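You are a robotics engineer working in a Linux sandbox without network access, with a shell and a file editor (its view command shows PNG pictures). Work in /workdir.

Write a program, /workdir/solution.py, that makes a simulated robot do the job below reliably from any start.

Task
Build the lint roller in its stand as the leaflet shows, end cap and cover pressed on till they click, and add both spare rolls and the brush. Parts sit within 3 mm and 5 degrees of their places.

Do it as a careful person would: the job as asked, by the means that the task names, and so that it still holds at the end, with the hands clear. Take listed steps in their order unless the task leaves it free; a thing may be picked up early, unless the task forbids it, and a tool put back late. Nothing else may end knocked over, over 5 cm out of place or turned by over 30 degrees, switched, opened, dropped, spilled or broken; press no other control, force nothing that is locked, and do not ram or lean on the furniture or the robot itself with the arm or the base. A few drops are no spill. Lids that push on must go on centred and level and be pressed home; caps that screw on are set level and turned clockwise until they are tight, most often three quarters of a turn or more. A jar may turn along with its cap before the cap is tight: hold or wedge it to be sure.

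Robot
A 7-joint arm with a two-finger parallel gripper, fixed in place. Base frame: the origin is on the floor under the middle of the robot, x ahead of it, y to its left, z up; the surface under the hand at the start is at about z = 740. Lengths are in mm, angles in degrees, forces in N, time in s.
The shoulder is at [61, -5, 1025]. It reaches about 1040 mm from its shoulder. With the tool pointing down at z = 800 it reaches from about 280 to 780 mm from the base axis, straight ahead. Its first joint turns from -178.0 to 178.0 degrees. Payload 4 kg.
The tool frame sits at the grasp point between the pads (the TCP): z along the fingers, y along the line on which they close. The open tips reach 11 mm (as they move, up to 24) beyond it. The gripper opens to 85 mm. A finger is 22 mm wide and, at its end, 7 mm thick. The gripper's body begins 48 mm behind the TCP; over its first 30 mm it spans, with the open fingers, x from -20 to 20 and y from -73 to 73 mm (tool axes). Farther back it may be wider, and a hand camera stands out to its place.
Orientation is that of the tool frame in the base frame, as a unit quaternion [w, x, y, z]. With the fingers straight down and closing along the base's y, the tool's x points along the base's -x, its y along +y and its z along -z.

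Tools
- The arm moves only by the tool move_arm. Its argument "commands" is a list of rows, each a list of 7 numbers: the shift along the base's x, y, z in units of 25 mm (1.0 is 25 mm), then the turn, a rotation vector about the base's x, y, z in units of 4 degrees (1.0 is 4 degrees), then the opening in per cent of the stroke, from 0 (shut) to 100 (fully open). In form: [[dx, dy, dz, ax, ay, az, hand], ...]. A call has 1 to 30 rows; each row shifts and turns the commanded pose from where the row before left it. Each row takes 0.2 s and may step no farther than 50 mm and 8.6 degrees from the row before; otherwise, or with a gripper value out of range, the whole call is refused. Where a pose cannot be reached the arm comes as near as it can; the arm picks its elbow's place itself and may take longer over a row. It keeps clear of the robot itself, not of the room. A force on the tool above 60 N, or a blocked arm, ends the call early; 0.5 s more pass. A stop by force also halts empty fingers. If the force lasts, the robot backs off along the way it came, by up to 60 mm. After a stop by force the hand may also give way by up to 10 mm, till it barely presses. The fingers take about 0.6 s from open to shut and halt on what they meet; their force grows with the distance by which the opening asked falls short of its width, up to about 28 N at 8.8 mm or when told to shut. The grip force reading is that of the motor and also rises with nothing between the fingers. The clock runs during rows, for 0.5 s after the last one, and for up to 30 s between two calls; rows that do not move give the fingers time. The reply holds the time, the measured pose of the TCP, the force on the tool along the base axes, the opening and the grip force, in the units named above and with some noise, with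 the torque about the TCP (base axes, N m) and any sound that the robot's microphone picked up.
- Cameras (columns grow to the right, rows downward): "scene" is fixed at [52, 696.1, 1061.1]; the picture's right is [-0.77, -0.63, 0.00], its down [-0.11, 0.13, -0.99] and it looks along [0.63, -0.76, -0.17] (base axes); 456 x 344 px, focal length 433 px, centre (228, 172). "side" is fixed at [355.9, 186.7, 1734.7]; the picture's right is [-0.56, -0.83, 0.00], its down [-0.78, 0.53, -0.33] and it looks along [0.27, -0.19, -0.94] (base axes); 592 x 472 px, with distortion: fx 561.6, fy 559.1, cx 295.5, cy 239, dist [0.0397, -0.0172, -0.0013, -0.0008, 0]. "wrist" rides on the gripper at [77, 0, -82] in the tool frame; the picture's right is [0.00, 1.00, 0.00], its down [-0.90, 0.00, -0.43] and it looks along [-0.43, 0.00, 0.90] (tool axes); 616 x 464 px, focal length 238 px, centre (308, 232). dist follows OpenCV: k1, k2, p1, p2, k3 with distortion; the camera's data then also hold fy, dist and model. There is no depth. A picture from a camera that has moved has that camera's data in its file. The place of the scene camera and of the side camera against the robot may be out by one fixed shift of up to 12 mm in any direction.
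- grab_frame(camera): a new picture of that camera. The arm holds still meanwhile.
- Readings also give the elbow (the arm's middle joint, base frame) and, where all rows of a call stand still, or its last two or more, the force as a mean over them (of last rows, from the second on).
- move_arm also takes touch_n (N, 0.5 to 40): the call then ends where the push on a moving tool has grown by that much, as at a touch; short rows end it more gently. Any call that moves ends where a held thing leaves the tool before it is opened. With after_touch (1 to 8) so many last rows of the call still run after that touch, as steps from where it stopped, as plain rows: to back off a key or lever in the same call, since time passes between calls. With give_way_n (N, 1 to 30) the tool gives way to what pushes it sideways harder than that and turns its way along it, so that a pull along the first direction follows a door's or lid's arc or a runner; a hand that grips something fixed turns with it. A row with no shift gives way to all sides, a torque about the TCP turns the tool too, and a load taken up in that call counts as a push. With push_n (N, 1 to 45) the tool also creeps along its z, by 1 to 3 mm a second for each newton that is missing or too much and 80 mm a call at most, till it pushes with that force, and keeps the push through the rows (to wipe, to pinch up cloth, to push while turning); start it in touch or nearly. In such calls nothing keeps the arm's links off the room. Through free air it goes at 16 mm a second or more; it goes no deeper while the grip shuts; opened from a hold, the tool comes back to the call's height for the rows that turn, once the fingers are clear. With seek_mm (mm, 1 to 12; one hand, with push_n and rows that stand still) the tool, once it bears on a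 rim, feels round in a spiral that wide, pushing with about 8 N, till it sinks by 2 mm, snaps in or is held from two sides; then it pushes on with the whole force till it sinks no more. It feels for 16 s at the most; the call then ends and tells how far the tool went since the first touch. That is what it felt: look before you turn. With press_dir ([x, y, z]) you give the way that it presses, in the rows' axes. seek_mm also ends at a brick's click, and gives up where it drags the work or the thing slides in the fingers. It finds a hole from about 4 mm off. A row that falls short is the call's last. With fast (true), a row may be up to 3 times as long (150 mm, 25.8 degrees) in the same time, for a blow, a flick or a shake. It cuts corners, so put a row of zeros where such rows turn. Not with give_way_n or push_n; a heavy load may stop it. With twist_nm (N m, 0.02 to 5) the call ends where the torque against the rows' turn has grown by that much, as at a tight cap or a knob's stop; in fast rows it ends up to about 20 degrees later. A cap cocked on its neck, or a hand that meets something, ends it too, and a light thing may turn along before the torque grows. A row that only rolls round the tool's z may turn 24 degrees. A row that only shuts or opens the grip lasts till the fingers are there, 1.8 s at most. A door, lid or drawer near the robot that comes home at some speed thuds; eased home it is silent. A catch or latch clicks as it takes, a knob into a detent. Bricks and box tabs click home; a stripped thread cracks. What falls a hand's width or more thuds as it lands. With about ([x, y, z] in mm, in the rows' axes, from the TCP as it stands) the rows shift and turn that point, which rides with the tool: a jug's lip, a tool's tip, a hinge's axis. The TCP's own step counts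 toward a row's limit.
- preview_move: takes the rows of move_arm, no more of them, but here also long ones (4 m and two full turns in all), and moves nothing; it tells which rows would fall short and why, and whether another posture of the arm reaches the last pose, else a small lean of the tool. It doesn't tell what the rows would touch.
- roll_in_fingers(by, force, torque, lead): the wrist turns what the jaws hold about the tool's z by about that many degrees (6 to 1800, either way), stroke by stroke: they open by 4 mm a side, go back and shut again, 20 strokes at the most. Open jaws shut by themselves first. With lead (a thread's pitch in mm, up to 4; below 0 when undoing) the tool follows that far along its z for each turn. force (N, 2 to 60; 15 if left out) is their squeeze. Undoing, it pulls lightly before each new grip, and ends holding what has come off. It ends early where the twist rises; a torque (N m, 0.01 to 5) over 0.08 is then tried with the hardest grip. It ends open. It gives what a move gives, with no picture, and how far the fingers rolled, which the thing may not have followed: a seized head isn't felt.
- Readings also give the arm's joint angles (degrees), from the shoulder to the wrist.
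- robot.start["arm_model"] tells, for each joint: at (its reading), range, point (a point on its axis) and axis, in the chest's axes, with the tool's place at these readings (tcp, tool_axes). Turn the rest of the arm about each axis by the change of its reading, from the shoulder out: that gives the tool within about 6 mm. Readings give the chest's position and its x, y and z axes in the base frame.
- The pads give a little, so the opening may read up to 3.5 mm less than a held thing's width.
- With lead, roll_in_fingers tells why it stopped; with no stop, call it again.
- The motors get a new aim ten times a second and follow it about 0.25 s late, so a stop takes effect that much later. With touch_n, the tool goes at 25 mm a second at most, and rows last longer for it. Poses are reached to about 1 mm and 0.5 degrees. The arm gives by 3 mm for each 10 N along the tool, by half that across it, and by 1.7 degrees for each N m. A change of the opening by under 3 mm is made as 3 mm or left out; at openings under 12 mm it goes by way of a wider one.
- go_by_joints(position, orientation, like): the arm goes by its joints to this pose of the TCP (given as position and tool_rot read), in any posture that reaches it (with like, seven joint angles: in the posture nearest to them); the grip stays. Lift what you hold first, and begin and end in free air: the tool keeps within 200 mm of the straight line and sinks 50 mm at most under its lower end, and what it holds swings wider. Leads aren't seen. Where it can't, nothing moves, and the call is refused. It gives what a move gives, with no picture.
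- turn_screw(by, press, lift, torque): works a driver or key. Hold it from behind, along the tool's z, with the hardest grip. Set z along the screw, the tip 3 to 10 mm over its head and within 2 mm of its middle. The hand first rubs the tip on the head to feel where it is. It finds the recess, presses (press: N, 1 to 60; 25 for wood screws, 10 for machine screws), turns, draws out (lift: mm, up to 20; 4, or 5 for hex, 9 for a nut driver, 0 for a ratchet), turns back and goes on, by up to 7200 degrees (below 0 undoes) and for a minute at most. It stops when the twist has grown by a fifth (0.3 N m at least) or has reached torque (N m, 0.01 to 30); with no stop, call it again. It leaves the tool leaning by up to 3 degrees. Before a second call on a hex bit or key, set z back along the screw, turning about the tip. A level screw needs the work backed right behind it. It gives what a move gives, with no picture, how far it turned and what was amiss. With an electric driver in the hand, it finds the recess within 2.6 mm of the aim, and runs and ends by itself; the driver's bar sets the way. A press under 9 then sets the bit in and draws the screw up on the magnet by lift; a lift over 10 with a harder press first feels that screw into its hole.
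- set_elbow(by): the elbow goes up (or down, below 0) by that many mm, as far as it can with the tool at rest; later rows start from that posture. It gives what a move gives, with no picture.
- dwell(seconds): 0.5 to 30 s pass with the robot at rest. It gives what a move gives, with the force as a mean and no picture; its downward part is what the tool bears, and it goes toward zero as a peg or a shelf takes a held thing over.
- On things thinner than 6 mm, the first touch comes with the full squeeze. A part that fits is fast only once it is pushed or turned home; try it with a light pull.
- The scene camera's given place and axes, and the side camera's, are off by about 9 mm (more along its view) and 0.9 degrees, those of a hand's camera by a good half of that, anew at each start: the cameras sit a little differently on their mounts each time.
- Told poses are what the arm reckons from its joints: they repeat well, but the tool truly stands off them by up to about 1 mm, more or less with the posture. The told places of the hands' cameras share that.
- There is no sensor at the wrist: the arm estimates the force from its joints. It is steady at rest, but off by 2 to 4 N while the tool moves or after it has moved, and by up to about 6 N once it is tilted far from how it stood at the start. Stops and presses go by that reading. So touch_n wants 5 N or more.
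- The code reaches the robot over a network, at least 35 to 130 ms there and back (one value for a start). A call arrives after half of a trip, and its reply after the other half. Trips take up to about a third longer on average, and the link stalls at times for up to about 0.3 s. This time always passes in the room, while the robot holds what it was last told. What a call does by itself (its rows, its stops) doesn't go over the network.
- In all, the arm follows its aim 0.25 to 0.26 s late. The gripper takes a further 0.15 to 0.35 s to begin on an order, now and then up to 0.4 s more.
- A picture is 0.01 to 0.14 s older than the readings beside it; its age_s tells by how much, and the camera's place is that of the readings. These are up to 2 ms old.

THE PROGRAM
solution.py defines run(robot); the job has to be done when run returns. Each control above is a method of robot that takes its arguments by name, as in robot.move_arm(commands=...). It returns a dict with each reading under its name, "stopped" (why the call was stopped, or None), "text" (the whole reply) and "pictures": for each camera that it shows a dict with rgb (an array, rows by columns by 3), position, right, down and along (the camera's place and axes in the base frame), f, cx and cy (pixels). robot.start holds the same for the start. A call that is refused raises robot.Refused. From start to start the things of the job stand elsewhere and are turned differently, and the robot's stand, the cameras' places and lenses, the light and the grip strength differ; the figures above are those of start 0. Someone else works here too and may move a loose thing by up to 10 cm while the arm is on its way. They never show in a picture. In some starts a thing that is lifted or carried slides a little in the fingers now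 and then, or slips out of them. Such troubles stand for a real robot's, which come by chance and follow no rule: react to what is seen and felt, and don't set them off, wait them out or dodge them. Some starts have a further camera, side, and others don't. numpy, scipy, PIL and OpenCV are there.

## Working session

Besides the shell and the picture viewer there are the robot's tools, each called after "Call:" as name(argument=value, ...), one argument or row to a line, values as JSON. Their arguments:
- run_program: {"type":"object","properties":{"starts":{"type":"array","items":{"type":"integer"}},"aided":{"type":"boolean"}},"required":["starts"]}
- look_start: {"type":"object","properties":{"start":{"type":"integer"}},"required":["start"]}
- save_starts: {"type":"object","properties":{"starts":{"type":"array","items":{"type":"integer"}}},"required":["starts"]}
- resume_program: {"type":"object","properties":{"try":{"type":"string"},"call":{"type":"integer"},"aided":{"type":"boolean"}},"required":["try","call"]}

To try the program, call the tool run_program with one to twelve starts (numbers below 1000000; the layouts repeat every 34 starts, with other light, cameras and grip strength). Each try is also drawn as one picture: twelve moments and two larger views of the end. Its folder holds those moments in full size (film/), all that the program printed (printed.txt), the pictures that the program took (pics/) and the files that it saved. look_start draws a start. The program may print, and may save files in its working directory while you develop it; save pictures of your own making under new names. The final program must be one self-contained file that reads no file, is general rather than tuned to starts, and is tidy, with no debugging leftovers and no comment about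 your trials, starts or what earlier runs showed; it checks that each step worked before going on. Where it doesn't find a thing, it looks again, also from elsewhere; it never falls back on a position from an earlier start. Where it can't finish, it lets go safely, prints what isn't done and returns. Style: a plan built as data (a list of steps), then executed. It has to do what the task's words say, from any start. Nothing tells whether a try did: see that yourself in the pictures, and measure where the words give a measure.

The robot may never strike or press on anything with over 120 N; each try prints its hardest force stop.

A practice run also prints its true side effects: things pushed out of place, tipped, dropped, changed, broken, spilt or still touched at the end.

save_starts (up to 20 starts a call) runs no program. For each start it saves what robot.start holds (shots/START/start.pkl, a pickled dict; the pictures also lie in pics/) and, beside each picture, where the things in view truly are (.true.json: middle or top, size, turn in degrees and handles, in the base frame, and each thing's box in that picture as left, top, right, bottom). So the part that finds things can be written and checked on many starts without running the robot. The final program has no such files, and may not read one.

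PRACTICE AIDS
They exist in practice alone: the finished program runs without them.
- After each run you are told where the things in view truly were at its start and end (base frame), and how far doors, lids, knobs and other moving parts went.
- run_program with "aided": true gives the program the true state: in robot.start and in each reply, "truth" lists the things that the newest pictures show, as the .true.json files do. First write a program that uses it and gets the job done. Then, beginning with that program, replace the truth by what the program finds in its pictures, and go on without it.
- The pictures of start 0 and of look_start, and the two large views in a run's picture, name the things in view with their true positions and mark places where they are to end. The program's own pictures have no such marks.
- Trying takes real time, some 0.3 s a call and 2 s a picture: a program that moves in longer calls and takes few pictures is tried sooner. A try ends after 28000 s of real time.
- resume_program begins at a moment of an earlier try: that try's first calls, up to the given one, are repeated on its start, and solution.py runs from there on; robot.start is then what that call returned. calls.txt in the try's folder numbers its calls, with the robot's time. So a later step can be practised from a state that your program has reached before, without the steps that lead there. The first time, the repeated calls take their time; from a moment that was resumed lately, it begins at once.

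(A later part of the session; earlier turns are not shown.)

```bash
cd /workdir; wc -l src/*.py; cd dev; cat rep.sh; ./rep.sh 019
```

```text
  291 src/a_geometry.py
  201 src/b_pictures.py
  133 src/c_arm.py
  249 src/d_seeing.py
  175 src/e_bench.py
  177 src/f_planning.py
  231 src/g_job.py
 1457 total
#!/bin/bash
# rep.sh RUN : troubles in the logs of a run
for d in /workdir/runs/$1_start*; do echo "--- ${d##*start}"; grep -h "TROUBLE\|FEEL\|set down\|False" $d/log.txt | grep -v "build_in TROUBLE\|insert TROUBLE\|pick TROUBLE" | cut -c1-130; done
--- 0
--- 1
212   FEEL [ -0.2   0.5 -46.4] [-1.34  0.09 -0.47] stopped in row 3: it sank and bears again, or is held from two sides; the comma
--- 10
108 measure TROUBLE the cap is not where it was
--- 11
209 check TROUBLE something on the bench has been moved
217 set down
259 check TROUBLE something on the bench has been moved
267 set down
--- 2
 80 measure TROUBLE the roll is not where it was
191 measure_load TROUBLE the cover is not in the fingers as it was taken
201 set down
--- 3
161 measure_load TROUBLE the cover is not in the fingers as it was taken
171 set down
--- 4
--- 5
 51 measure_build TROUBLE the stand is not where it was
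233 check TROUBLE something on the bench has been moved
241 set down
--- 6
154 set_down TROUBLE the part slipped out of the fingers
203 set down
--- 7
--- 8
159 measure_load TROUBLE the cover is not in the fingers as it was taken
168 set down
--- 9
```

```bash
cd /workdir; cat src/g_job.py
```

```text
# ---------------------------------------------------------------- the job

class Builder:
    """Carries out the steps of the plan, and checks each of them."""

    ATTEMPTS = 7

    def __init__(self, robot):
        self.arm = Arm(robot)
        self.bench = Bench(self.arm)
        self.planner = Planner(self.arm, self.bench)
        self.load = self.in_hand = self.origin = None
        self.informed, self.wary = False, True

    def achieve(self, number, step):
        """Does one step, looking again and starting over where it goes wrong. Tells whether it is done."""
        clicks = self.arm.clicks
        for attempt in range(self.ATTEMPTS):
            self.wary = attempt < 2
            try:
                if not self.informed:
                    self.bench.survey()
                    self.informed = True
                if len(self.bench.built) == number:
                    self.build_in(step)
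                if step.click and self.arm.clicks == clicks:
                    self.press_home(self.bench.built[number])
                return True
            except Trouble as trouble:
                print(f'{step.text}: {trouble}')
                self.informed = False
                self.let_go()
        return False

    def build_in(self, step):
        """Takes the step's part to its seat, by way of a free spot if it cannot be gripped well where it is."""
        for _ in range(4):
            parts = self.bench.spare(step.kind)
            if not parts:
                raise Trouble(f'no {step.kind} is to be seen')
            plans = [(*self.planner.build_in(part, step), part) for part in parts]
            _, pick, place, part = min(plans, key=lambda plan: plan[0])
            if not pick:
                _, pick, place = self.planner.park(part)
                if not pick:
                    raise Trouble(f'the {step.kind} cannot be taken where it is')
                self.pick(part, pick)
                self.set_down(place)
                continue
            self.pick(part, pick)
            if self.insert(step, place):
                return
            if part.kind != 'cover':
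                break
            self.set_down(self.origin)
            part.T = flipped(part).T
        raise Trouble(f'the {step.kind} does not go in')

    # ------------------------------------------------------------ taking and leaving

    def pick(self, part, station):
        arm, bench, grip = self.arm, self.bench, station.grip
        on_part = inv(part.T) @ station.tool
        self.planner.travel(station.clear)
        arm.grip(grip.opening)
        view = bench.look()
        bench.measure(part, view)
        if self.wary:
            bench.check(view)
        tool = part.T @ on_part
        arm.move(moved(tool, NEAR * way_out(tool)))
        bench.measure(part, bench.look())
        tool = part.T @ on_part
        if not arm.move(tool, pace=4, touch_n=8) and arm.miss(tool) > 4:
            raise Trouble('the hand met something on its way')
        arm.settle(tool)
        bench.measure(part, bench.look())
        off = (inv(arm.T) @ part.T @ on_part)[:3, 3]
        if np.linalg.norm(off) > 6:
            raise Trouble(f'the {part.kind} has shifted')
        arm.grip(HOLDS[part.kind][1])
        if not -7 < arm.opening - grip.width < 3:
            raise Trouble(f'the fingers did not close on the {part.kind}')
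        self.load, self.in_hand, self.origin = part, shift(off[0], 0, off[2]) @ inv(grip.T), station._replace(tool=arm.T)
        arm.holding = True
        arm.step(LIFT * UP)

    def carry(self, posture):
        self.load.T = self.arm.T @ self.in_hand
        self.planner.travel(posture, self.load)

    def measure_load(self, view):
        """Measures how the part sits in the fingers. Tells how far it has slid up between the pads."""
        part = self.load
        others = [thing for thing in self.bench.things if thing is not part]
        jaws = view.tool @ np.diag([1, view.opening / ROLL_WIDTH if part.kind == 'roll' else 1, 1, 1])

        def rate(T):
            return match(Thing(part.kind, jaws @ T), [view], others)

        def fit(across, along, pivot):
            guess = Thing(part.kind, jaws @ turn('y', pivot) @ shift(across) @ self.in_hand @ shift(z=along))
            refine([guess], [view], others, (0.5, 0.05, 0.5, 0.01, 1, 0.01), view.tool, (8, 5, 3, 2))
            T = inv(jaws) @ guess.T
            return rate(T).edges - 0.003 * np.linalg.norm([across, along, pivot]), T

        before = self.in_hand
        fits = [(rate(before).edges + 0.08, before), fit(0, 0, 0)]
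        if max(edges for edges, _ in fits) < 0.65:
            far = itertools.starmap(fit, itertools.product((-4, 0, 4), (-10, -5, 0, 5, 10), (-16, -8, 0, 8, 16)))
            fits += [(edges - 0.15, T) for edges, T in far]
        self.in_hand = max(fits, key=lambda pair: pair[0])[1]
        part.T = view.tool @ self.in_hand
        _, colour, edges = rate(self.in_hand)
        if edges < 0.25 or colour < 0.2:
            raise Trouble(f'the {part.kind} is not in the fingers as it was taken')
        return (inv(before) @ self.in_hand)[2, 3]

    def release(self):
        arm, self.load = self.arm, None
        arm.holding = False
        arm.grip(min(arm.opening + PLAY, STROKE))
        arm.step(STAND_OFF * way_out(arm.T))

    def set_down(self, station):
        part = self.load
        self.carry(station.raised)
        with suppress(Trouble):
            self.measure_load(self.bench.look())
        tool = station.tool @ inv(station.grip.T) @ inv(self.in_hand)
        self.arm.move(moved(tool, 25 * UP))
        self.arm.move(moved(tool, -1 * UP), pace=3, touch_n=6)
        part.T = station.tool @ inv(station.grip.T)
        self.release()

    def let_go(self):
        """Puts back what the hand holds, and draws it away from everything."""
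        arm = self.arm
        with suppress(Trouble):
            if self.load and arm.holding:
                arm.step(20 * UP)
                self.set_down(self.origin)
                return
        with suppress(Trouble):
            if self.load and arm.holding:
                arm.step((self.bench.level - arm.T[2, 3]) * UP, pace=5, touch_n=6)
        self.release()

    # ------------------------------------------------------------ building in

    def insert(self, step, station):
        """Puts the held part in its seat and checks it there. Gives False, still holding it, if it does not go in."""
        arm, bench, part = self.arm, self.bench, self.load
        self.carry(station.raised)
        for _ in range(3):
            view = bench.look()
            self.measure_load(view)
            bench.measure_build([view])
            if self.wary:
                bench.check(view, part)
            seat = bench.seat(step)
            tool, axis = seat @ turn('z', station.spin) @ inv(self.in_hand), seat[:3, 2]
            if self.slide_in(step, tool, axis):
                break
            arm.move(moved(tool, (step.entry + HOVER) * axis), pace=10)
        else:
            return False
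        self.release()
        bench.loose.remove(part)
        view = bench.look()
        bench.measure_build([view])
        if not bench.confirm(step, [view]):
            raise Trouble(f'the {part.kind} is not in its seat')
        bench.measure_build([view])
        return True

    def slide_in(self, step, tool, axis):
        """Lowers the part along the axis to where the tool pose seats it. Tells whether it got there."""
        arm = self.arm

        def lower(height, touch):
            arm.step((height - (arm.T - tool)[:3, 3] @ axis) * axis, pace=4, touch_n=touch)
            return (arm.T - tool)[:3, 3] @ axis

        arm.settle(moved(tool, (step.entry + 8) * axis))
        inside = max(step.entry - 10, 1)
        if lower(inside, 6) > inside + 4 and lower(inside, 8) > inside + 4:
            arm.feel(-axis)
        view = self.bench.look()
        tool = moved(tool, -self.measure_load(view) * axis)
        self.bench.measure_build([view])
        if (arm.T - tool)[:3, 3] @ axis > inside + 4.5:
            return False
        return lower(-2, 8) < 5 or lower(-2, 14) < 5

    def press_home(self, part):
        """Presses on the top of a part with the shut finger tips until it clicks."""
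        arm = self.arm
        edges = [(tilt, shift(z=part.length + 12) @ turn('y', -tilt) @ DOWNWARD @ shift(min(tilt, 8), 0, -finger_tip(0)))
                 for tilt in (0, 12, 24, 36)]
        others = [thing for thing in self.bench.things if thing is not part]
        stations = [self.planner.stations(part, [part.T], Grip(T, 0, 0, tilt / 2), 20, others, arm.q) for tilt, T in edges]
        if not any(stations):
            raise Trouble(f'the top of the {part.kind} is out of reach')
        station = min(filter(None, stations), key=lambda station: station.cost + station.grip.cost)
        arm.grip(0)
        self.planner.travel(station.raised)
        arm.settle(station.tool)
        clicks, rest = arm.clicks, arm.force
        arm.step(-20 * UP, pace=2, touch_n=6)
        pushed = np.zeros(3)
        while arm.clicks == clicks and (arm.force - rest)[2] < 50 and pushed[2] > -55 and 'blocked' not in arm.stopped:
            by = np.r_[(station.tool - arm.T)[:2, 3], -2.5]
            arm.step(by)
            pushed += by
        arm.step(-pushed, pace=5)
        arm.step(STAND_OFF * way_out(arm.T))
        if arm.clicks == clicks:
            raise Trouble(f'the {part.kind} did not click')
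        self.bench.measure_build([self.bench.look()])


def run(robot):
    builder = Builder(robot)
    for number, step in enumerate(PLAN):
        if not builder.achieve(number, step):
            print('Not done:', '; '.join(step.text for step in PLAN[number:]))
            return
    print('The lint roller is built.')
```

```bash
cd /workdir; cat src/a_geometry.py src/b_pictures.py
```

```text
import copy
import itertools
from collections import namedtuple
from contextlib import suppress
from dataclasses import dataclass

import cv2
import numpy as np
from scipy import ndimage
from scipy.spatial.transform import Rotation

TABLE = 740.0
UP = np.array([0.0, 0.0, 1.0])
DOWNWARD = np.diag([1.0, -1.0, -1.0, 1.0])
inv = np.linalg.inv


class Trouble(Exception):
    """A step went wrong in a way that a fresh look and another attempt may mend."""


# ---------------------------------------------------------------- the plan
# The steps of the leaflet. seat: where the part's lower end comes to rest, in the axes of what it goes on.
# entry: how far above that it first meets the post or the hole. click: it has to be pressed home.

Step = namedtuple('Step', 'text kind on seat entry click')
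PLAN = [
    Step('handle into the socket', 'handle', 'stand', (-95, 0, 14), 31, False),
    Step('spool onto the shaft', 'spool', 'handle', (0, 0, 78), 92, False),
    Step('roll onto the spool', 'roll', 'handle', (0, 0, 78), 92, False),
    Step('end cap pressed onto the shaft', 'cap', 'handle', (0, 0, 161), 9, True),
    Step('cover pressed over the roll', 'cover', 'handle', (0, 0, 78), 99, True),
    Step('spare roll onto the first peg', 'roll', 'stand', (-22, 0, 14), 40, False),
    Step('spare roll onto the second peg', 'roll', 'stand', (43, 0, 14), 40, False),
    Step('brush head down into the slot', 'brush', 'stand', (104.3, 0, 14), 24, False),
]


# ---------------------------------------------------------------- poses

def pose(p=(0, 0, 0), R=np.eye(3)):
    T = np.eye(4)
    T[:3, :3], T[:3, 3] = R, p
    return T


def shift(x=0.0, y=0.0, z=0.0):
    return pose((x, y, z))


def turn(axis, degrees):
    return pose(R=Rotation.from_euler(axis, degrees, degrees=True).as_matrix())


def twist(v):
    return pose(v[:3], Rotation.from_rotvec(v[3:], degrees=True).as_matrix())


def apply(T, points):
    return np.asarray(points, float) @ T[:3, :3].T + T[:3, 3]


def moved(T, by):
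    """The pose (or poses) T, shifted along the base axes."""
    T = np.array(T)
    T[..., :3, 3] += by
    return T


def rotation_between(A, B):
    """Rotation vector, in degrees and base axes, that turns pose A into pose B."""
    return Rotation.from_matrix(B[:3, :3] @ A[:3, :3].T).as_rotvec(degrees=True)


def unit(v):
    return v / (np.linalg.norm(v, axis=-1, keepdims=True) + 1e-12)


def ramp(x, low, high):
    return np.clip((x - low) / (high - low), 0, 1)


def lean_of(T):
    """Angle between a pose's z axis and the vertical."""
    return np.degrees(np.arccos(np.clip(T[2, 2], -1, 1)))


# ---------------------------------------------------------------- shapes
# A shape is a list of prisms: rounded rectangles about (x, 0), drawn up from z0 to z1.

Prism = namedtuple('Prism', 'x half z0 z1 bore')


def tube(radius, z0, z1, bore=None, x=0.0):
    return Prism(x, (radius,) * 3, z0, z1, bore and (bore,) * 3)


def block(half, z0, z1, bore=None, x=0.0):
    return Prism(x, half, z0, z1, bore)


def flat_distance(x, y, half):
    hx, hy, corner = half
    a, b = np.abs(x) - hx + corner, np.abs(y) - hy + corner
    return np.hypot(np.maximum(a, 0), np.maximum(b, 0)) + np.minimum(np.maximum(a, b), 0) - corner


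def distance_to(shape, points):
    """Signed distance from points to the shape, with its bores taken as filled."""
    best = np.inf
    for s in shape:
        a = flat_distance(points[..., 0] - s.x, points[..., 1], s.half)
        b = np.maximum(s.z0 - points[..., 2], points[..., 2] - s.z1)
        best = np.minimum(best, np.hypot(np.maximum(a, 0), np.maximum(b, 0)) + np.minimum(np.maximum(a, b), 0))
    return best


def outline(half, spacing=3.0):
    """Points round a rounded rectangle, and the outward normals there."""
    hx, hy, corner = half
    count = 4 * int(corner * np.pi / 2 / spacing + 1.5) if corner > 1 else 0
    angle = (np.arange(count) + 0.5) * 2 * np.pi / max(count, 1)
    normals = [np.c_[np.cos(angle), np.sin(angle)]]
    points = [np.sign(normals[0]) * [hx - corner, hy - corner] + corner * normals[0]]
    for axis, (along, across) in enumerate([(hx - corner, hy), (hy - corner, hx)]):
        count = min(int(2 * along / spacing), 30)
        for side in (1, -1):
            edge = np.c_[(2 * np.arange(count) + 1 - count) / max(count, 1) * along, np.full(count, side * across)]
            points.append(np.roll(edge, axis, 1))
            normals.append(np.roll(np.tile([0.0, side], (count, 1)), axis, 1))
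    return np.vstack(points), np.vstack(normals)


def contour(shape, eye):
    """Points and tangents on all the rims of a shape and on its flanks as seen from eye."""
    points, tangents = [], []
    for s in shape:
        for half in filter(None, (s.half, s.bore)):
            P, N = outline(half)
            for z in (s.z0, s.z1):
                points.append(np.c_[P + [s.x, 0], np.full(len(P), z)])
                tangents.append(np.c_[-N[:, 1], N[:, 0], np.zeros(len(P))])
        hx, hy, corner = s.half
        e = eye[:2] - [s.x, 0]
        if flat_distance(*e, s.half) < 1:
            continue
        centres = np.array([[1, 1], [1, -1], [-1, 1], [-1, -1]]) * [hx - corner, hy - corner]
        bearing = np.arctan2(*(e - centres).T[::-1])
        spread = np.arccos(corner / np.linalg.norm(e - centres, axis=1))
        count = int((s.z1 - s.z0) / 3) + 1
        z = s.z0 + (s.z1 - s.z0) * (np.arange(count) + 0.5) / count
        for side in (1, -1):
            touch = centres + corner * np.c_[np.cos(bearing + side * spread), np.sin(bearing + side * spread)]
            ray = touch - e
            flank = touch[np.argmin(side * np.arctan2(e[1] * ray[:, 0] - e[0] * ray[:, 1], -ray @ e))]
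            points.append(np.c_[np.tile(flank + [s.x, 0], (count, 1)), z])
            tangents.append(np.tile(UP, (count, 1)))
    return np.vstack(points), np.vstack(tangents)


def blocked(shape, points, eye):
    """Which of the lines of sight from eye to the points pass through the shape."""
    ray = eye - points
    rise = np.where(np.abs(ray[:, 2]) < 1e-6, 1e-6, ray[:, 2])
    run = np.maximum((ray[:, :2] ** 2).sum(1), 1e-6)
    hit = np.zeros(len(points), bool)
    for s in shape:
        low, high = (s.z0 + 0.15 - points[:, 2]) / rise, (s.z1 - 0.15 - points[:, 2]) / rise
        nearest = (([s.x, 0] - points[:, :2]) * ray[:, :2]).sum(1) / run
        span = np.hypot(*s.half[:2]) / np.sqrt(run)
        t0 = np.maximum(np.maximum(np.minimum(low, high), nearest - span), 0)
        t1 = np.minimum(np.minimum(np.maximum(low, high), nearest + span), 1)
        k = np.flatnonzero(t1 > t0)
        t = t0[k, None] + (t1 - t0)[k, None] * np.linspace(0, 1, 12)
        x, y = points[k, :1] + t * ray[k, :1] - s.x, points[k, 1:2] + t * ray[k, 1:2]
        inside = flat_distance(x, y, s.half) < -0.15
        if s.bore:
            inside &= flat_distance(x, y, s.bore) > 0.15
        hit[k] |= inside.any(1)
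    return hit


def skin(shape, spacing, offset=0.0):
    """Points spread over the side walls of a shape, or so far outside them."""
    points = []
    for s in shape:
        rim = outline(np.maximum(np.add(s.half, offset), 0.1), spacing)[0] + [s.x, 0]
        rise = max(offset, (s.z0 - s.z1) / 2)
        for z in np.linspace(s.z0 - rise, s.z1 + rise, int((s.z1 - s.z0) / spacing) + 2):
            points.append(np.c_[rim, np.full(len(rim), z)])
    return np.vstack(points)


# ---------------------------------------------------------------- the kit
# Every part has its origin in the middle of its lower end, and z up, as it stands when built in.

ROLL_WIDTH = 45.8
SHAPES = {
    'leaflet': [block((210, 1, 0.5), 0, 303)],
    'stand': [block((135, 42, 20.5), 0, 12), tube(20, 12, 44.5, 12.2, x=-95), tube(15, 12, 51, x=-22),
              tube(15, 12, 51, x=43), block((14.7, 27.7, 0.5), 12, 37.5, (10.5, 22.5, 0.3), x=104.3)],
    'handle': [tube(11.2, 0.3, 73.3), tube(27.8, 73.3, 77.7), tube(5.9, 77.7, 169)],
    'roll': [tube(ROLL_WIDTH / 2, 0.3, 79.3, 15.5)],
    'spool': [tube(15, 0.3, 81.3, 6.2)],
    'brush': [block((10, 22, 3), 0, 59.3), block((7.2, 10.8, 4), 59.3, 108.5)],
    'cap': [tube(18.8, 0.3, 15.4)],
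    'cover': [tube(27.3, 0, 105.6)],
}
COLOURS = dict(leaflet='pale', stand='pale', handle='teal', roll='cream', spool='pale', brush='dark', cap='teal',
               cover='clear')
ROUND = {'handle', 'roll', 'spool', 'cap', 'cover'}
# The ways in which each thing can rest on the bench, as turns from upright.
RESTS = {
    'leaflet': [('x', 29)], 'stand': [('y', 0)], 'handle': [('y', 0), ('y', 77), ('y', 103.5)],
    'roll': [('y', 0), ('y', 90)], 'spool': [('y', 0), ('y', 90)], 'brush': [('y', 0), ('y', 90), ('x', 90)],
    'cap': [('y', 0), ('y', 90)], 'cover': [('y', 90), ('y', 0)],
}


@dataclass(eq=False)
class Thing:
    kind: str
    T: np.ndarray

    @property
    def shape(self):
        return SHAPES[self.kind]

    @property
    def length(self):
        return max(s.z1 for s in self.shape)

    @property
    def middle(self):
        return apply(self.T, UP * self.length / 2)

    @property
    def radius(self):
        return np.hypot(self.length / 2, max(abs(s.x) + np.hypot(*s.half[:2]) for s in self.shape))

    def skin(self, spacing, offset=0.0):
        return apply(self.T, skin(self.shape, spacing, offset))

    def distance(self, points):
        return distance_to(self.shape, apply(inv(self.T), points))

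    def overlaps(self, other):
        return min(other.distance(self.skin(12, -4)).min(), self.distance(other.skin(12, -4)).min()) < 0


def at_rest(kind, rest, yaw=0.0, spot=(0, 0, 0)):
    """A thing that rests on a surface, with its middle over the spot."""
    thing = Thing(kind, turn('z', yaw) @ turn(*rest))
    thing.T = moved(thing.T, spot - np.r_[thing.middle[:2], thing.skin(6)[:, 2].min() - thing.shape[0].z0])
    return thing


# ---------------------------------------------------------------- the hand

STROKE = 85.0


def finger_tip(opening):
    """How far the finger tips reach beyond the TCP."""
    return np.sqrt(57.5 ** 2 - (opening / 2 - 5.7) ** 2) - 33.0


def finger_balls(opening):
    """Balls (x, y, z, radius in tool axes) round the pads and round the links behind them."""
    tip, inner = finger_tip(opening), opening / 2
    knuckle = np.array([inner + 7.5, tip - 44.5])
    heel = knuckle + [18, -6.5]
    crank = np.array([55.2, -63.5]) + np.array([6.9, -23.8]) * opening / STROKE
    pads = [(x, inner + 3.8, tip - 3.8 - 7.5 * k, 3.8) for x in (-7.3, 0, 7.3) for k in range(5)]
    links = [(x, inner + 9.5, tip - z, 5) for x in (-3, 3) for z in (12, 20, 28)]
    for t in np.linspace(0, 1, 6):
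        links += [(x, *(knuckle + t * ([13.2, -77.5] - knuckle)), 6.5) for x in (-13, 0, 13)]
        links += [(x, *(heel + t * (crank - heel)), 7.5) for x in (-7, 7)]
    links += [(x, *(knuckle + heel) / 2, 7) for x in (-7, 7)]
    return [np.vstack([balls, np.array(balls) * [1, -1, 1, 1]]) for balls in (pads, links)]


PALM_BALLS = np.array([(x, y, -64, 14) for x in (-6, 6) for y in (-14, 0, 14)]
                      + [(0, y, -88, 22) for y in (-28, 0, 28)], float)
WRIST_BALLS = np.array([(0, 0, -z, 40) for z in (120, 145, 170, 195)] + [(0, 0, -z, 48) for z in (225, 255, 285, 315)]
                       + [(-40, y, z, 15) for y in (-6, 6) for z in (-95, -118)]
                       + [(82, 0, -100, 26), (55, 0, -115, 15)] + [(58, y, -150, 28) for y in (-22, 0, 22)], float)


def hand_balls(opening):
    return np.vstack([*finger_balls(opening), PALM_BALLS, WRIST_BALLS])


# ---------------------------------------------------------------- pictures

class Lens:
    """The hand camera's mount: where it is said to sit on the tool, and how far off that is."""

    def __init__(self):
        self.pairs, self.calibrated = [], False
        self.mount, self.bias, self.error = np.eye(4), np.zeros(3), np.eye(4)

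    def note(self, tool, picture):
        """Learns the told mount, and the fixed shift of told camera places against the arm's readings."""
        if self.calibrated:
            return
        self.pairs.append((tool, told_pose(picture)))
        A = np.vstack([np.c_[T[:3, :3], np.eye(3)] for T, _ in self.pairs] + [np.c_[np.zeros((3, 3)), 0.1 * np.eye(3)]])
        b = np.concatenate([C[:3, 3] - T[:3, 3] for T, C in self.pairs] + [np.zeros(3)])
        x = np.linalg.lstsq(A, b, rcond=None)[0]
        turned = Rotation.from_matrix([T[:3, :3].T @ C[:3, :3] for T, C in self.pairs]).mean()
        self.mount, self.bias = pose(x[:3], turned.as_matrix()), x[3:]


def told_pose(picture):
    axes = np.stack([picture['right'], picture['down'], picture['along']], 1)
    return pose(picture['position'], Rotation.from_matrix(axes).as_matrix())


class View:
    """One picture of the hand camera."""

    GRADES = 4000

    def __init__(self, picture, lens, opening):
        self.lens, self.opening, self.told = lens, opening, told_pose(picture)
        self.focal = np.array([picture['f'], picture.get('fy', picture['f'])])
        self.centre = np.array([picture['cx'], picture['cy']]) - 0.5
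        self.rgb = np.asarray(picture['rgb'])
        if 'dist' in picture:
            K = np.array([[self.focal[0], 0, self.centre[0]], [0, self.focal[1], self.centre[1]], [0, 0, 1]])
            self.rgb = cv2.undistort(self.rgb, K, np.asarray(picture['dist'], float))
        logs = np.log(self.rgb.astype(np.float32) + 15)
        grey = logs.mean(2, keepdims=True)
        self.contrast = np.int16(self.GRADES * cv2.GaussianBlur(grey + 1.5 * (logs - grey), (0, 0), 0.6))
        self.colours = None
        self.mask_hand()

    @property
    def tones(self):
        """For each pixel, on a log scale: red against green, blue against green, and green."""
        red, green, blue = cv2.split(np.log(cv2.GaussianBlur(self.rgb.astype(np.float32), (0, 0), 1.0) + 6))
        return np.dstack([red - green, blue - green, green])

    @property
    def T(self):
        return moved(self.told, -self.lens.bias) @ self.lens.error

    @property
    def tool(self):
        return moved(self.told, -self.lens.bias) @ inv(self.lens.mount)

    @property
    def eye(self):
        return self.T[:3, 3]

    def project(self, points):
        local = apply(inv(self.T), points)
        return local[..., :2] / np.maximum(local[..., 2:], 1) * self.focal + self.centre

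    def mask_hand(self):
        """Marks the pixels that show the room, not the hand."""
        self.room = np.zeros(self.rgb.shape[:2], np.uint8)
        self.room[4:-4, 4:-4] = 1
        pads, links = finger_balls(self.opening)
        cube = np.array([(x, y, z) for x in (-1, 1) for y in (-1, 1) for z in (-1, 1)])
        body = np.vstack([links, PALM_BALLS, WRIST_BALLS[:1]])
        groups = [pads[pads[:, 1] * side > 0] for side in (1, -1)] + [ball[None] for ball in body]
        for balls in groups:
            corners = (balls[:, None, :3] + cube * (balls[:, None, 3:] + 1)).reshape(-1, 3)
            pixels = np.clip(self.project(apply(self.tool, corners)), -3000, 3000)
            cv2.fillConvexPoly(self.room, cv2.convexHull(pixels.astype(np.int32)), 0)

    def silhouettes(self, things, offset):
        """Marks the pixels that the things cover, with a margin of offset mm."""
        image = np.zeros_like(self.room)
        for thing in things:
            for prism in thing.shape:
                pixels = self.project(apply(thing.T, skin([prism], 10, offset)))
                cv2.fillConvexPoly(image, cv2.convexHull(np.clip(pixels, -3e4, 3e4).round().astype(np.int32)), 1)
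        return image

    def sample(self, image, pixels):
        """Values of an image at pixels (any array of them); zero outside the picture."""
        if not len(pixels):
            return np.zeros(pixels.shape[:-1] + image.shape[2:])
        grid = np.reshape(pixels, (len(pixels), -1, 2)).astype(np.float32)
        values = cv2.remap(image, grid, None, cv2.INTER_LINEAR)
        return values.reshape(pixels.shape[:-1] + image.shape[2:])

    def colour(self, name):
        """How surely each pixel of the room has a colour, from 0 to 1."""
        return self.colours[name] * self.room / np.float32(255)

    def shows(self, points):
        return self.sample(self.room, self.project(points)) > 0

    def edge_strength(self, pixels, normals, reach):
        """Contrast across each contour point, every half pixel out to reach on both sides."""
        steps = np.arange(-reach - 1, reach + 1.01, 0.5)
        across = pixels[:, None] + steps[:, None] * normals[:, None]
        along = (normals[:, ::-1] * [1, -1])[:, None]
        profile = sum(self.sample(self.contrast, across + k * along) / (3 * self.GRADES) for k in (-1, 0, 1))
        return steps[1:-1], np.linalg.norm(profile[:, 2:] - profile[:, :-2], axis=2)

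    def nearest_edges(self, pixels, normals, reach):
        """Offset along the normal and strength of the likeliest edge near each contour point."""
        steps, g = self.edge_strength(pixels, normals, reach)
        peaks = (g[:, 1:-1] >= g[:, :-2]) & (g[:, 1:-1] > g[:, 2:])
        at = np.argmax(peaks * np.sqrt(g[:, 1:-1]) * np.exp(-(steps[1:-1] / reach) ** 2), 1)
        rows = np.arange(len(g))
        a, b, c = (g[rows, at + k] for k in range(3))
        found = peaks[rows, at]
        return (steps[at + 1] + 0.25 * (a - c) / np.minimum(a - 2 * b + c, -1e-9)) * found, b * found

    def trace(self, points, tangents):
        """Pixels and picture normals of contour points."""
        pixels = self.project(points)
        along = unit(self.project(points + 0.1 * tangents) - pixels)
        return pixels, along[:, ::-1] * [1, -1]

    def in_sight(self, points, things):
        """Which points neither the hand nor any of the opaque things hides."""
        seen = self.shows(points)
        for thing in things:
            if thing.kind != 'cover' and seen.any():
                local = inv(thing.T)
                seen[seen] = ~blocked(thing.shape, apply(local, points[seen]), apply(local, self.eye))
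        return seen

    def contour_of(self, thing, others=()):
        """The points and tangents of a thing's contour that this picture can show."""
        P, tangents = contour(thing.shape, apply(inv(thing.T), self.eye))
        points = apply(thing.T, P)
        seen = self.in_sight(points, [thing, *(t for t in others if t is not thing)])
        return points[seen], tangents[seen] @ thing.T[:3, :3].T

    def misfit(self, points, tangents, reach):
        """For contour points: pixels to the edge, weights, and pixels gained per mm of shift."""
        pixels, normals = self.trace(points, tangents)
        offset, strength = self.nearest_edges(pixels, normals, reach)
        local = apply(inv(self.T), points)
        gain = normals * self.focal / local[:, 2:]
        gain = np.c_[gain, -(gain * local[:, :2]).sum(1) / local[:, 2]]
        return offset, np.clip((strength - 0.015) / 0.06, 0, 1), gain @ self.T[:3, :3].T


class Palette:
    """Sorts pixels by how their colour differs from the green of the bench in this light."""

    def __init__(self, views):
        tones = np.vstack([view.tones[view.room > 0][::7] for view in views])
        tones = tones[(tones[:, 2] > 3.3) & (np.abs(tones[:, 1] + 0.25) < 0.3)]
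        counts, edges = np.histogram(tones[:, 0], 100, (-0.45, 0.3))
        counts = ndimage.gaussian_filter1d(counts.astype(float), 1.5)
        greenest = np.argmax((counts == ndimage.maximum_filter1d(counts, 9)) & (counts > 0.08 * counts.max()))
        bench = tones[np.abs(tones[:, 0] - edges[greenest] - 0.004) < 0.04]
        self.green = np.median(bench, 0)
        bands = np.array_split((bench - self.green)[np.argsort(bench[:, 2])], 12)
        self.tints = np.array([(np.median(b[:, 2]), np.median(b[:, 1] - 1.5 * b[:, 0])) for b in bands]).T

    def paint(self, view):
        """Gives the view a picture for each colour."""
        red, blue, light = cv2.split(view.tones - self.green)
        greenish = ramp(red - 0.4 * np.maximum(blue, 0), 0.07, 0.04) * ramp(red, -0.2, -0.14) * ramp(light, -1.9, -1.6)
        tint = blue - 1.5 * red - np.interp(light, *self.tints).astype(np.float32)
        greenish *= 1 - ramp(red, 0.05, 0.08) * ramp(light, 0.6, 0.8)
        shade = light - cv2.blur(light * greenish, (91, 91)) / (cv2.blur(greenish, (91, 91)) + 0.01)
        colours = {
            'bench': greenish * ramp(np.abs(blue + 0.04), 0.3, 0.25),
            'clear': greenish * ramp(tint, 0.01, 0.08) * ramp(blue, 0.35, 0.3),
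            'tinted': ramp(tint, -0.1, 0.4),
            'teal': ramp(red, -0.12, -0.25) * ramp(blue, 0.45, 0.3),
            'cream': ramp(red, 0.1, 0.16) * ramp(red, 0.42, 0.34) * ramp(blue, -0.04, -0.12) * ramp(blue, -0.9, -0.7),
            'pale': ramp(red, 0.03, 0.08) * ramp(red, 0.32, 0.26) * ramp(blue, -0.16, -0.08) * ramp(light, -1.1, -0.7),
            'dark': ramp(red, 0.03, 0.08) * ramp(blue, -0.3, -0.2) * ramp(np.minimum(shade, 1.5 - 5 * red), 0, -0.45),
        }
        view.colours = {name: (255 * image).astype(np.uint8) for name, image in colours.items()}


def twist_gain(gain, points, pivot):
    """Pixels gained per mm of shift and per degree of turn about pivot."""
    return np.c_[gain, np.radians(np.cross(points - pivot, gain))]


def robust_step(J, offset, weight, scale, stiffness, pull):
    """Least squares step that heeds outliers little; stiffness draws the step toward pull."""
    step = np.zeros(J.shape[1])
    for _ in range(6):
        w = weight / (1 + ((offset - J @ step) / scale) ** 2)
        step = np.linalg.solve((J.T * w) @ J + np.diag(stiffness), (J.T * w) @ offset + stiffness * pull)
    return step
```

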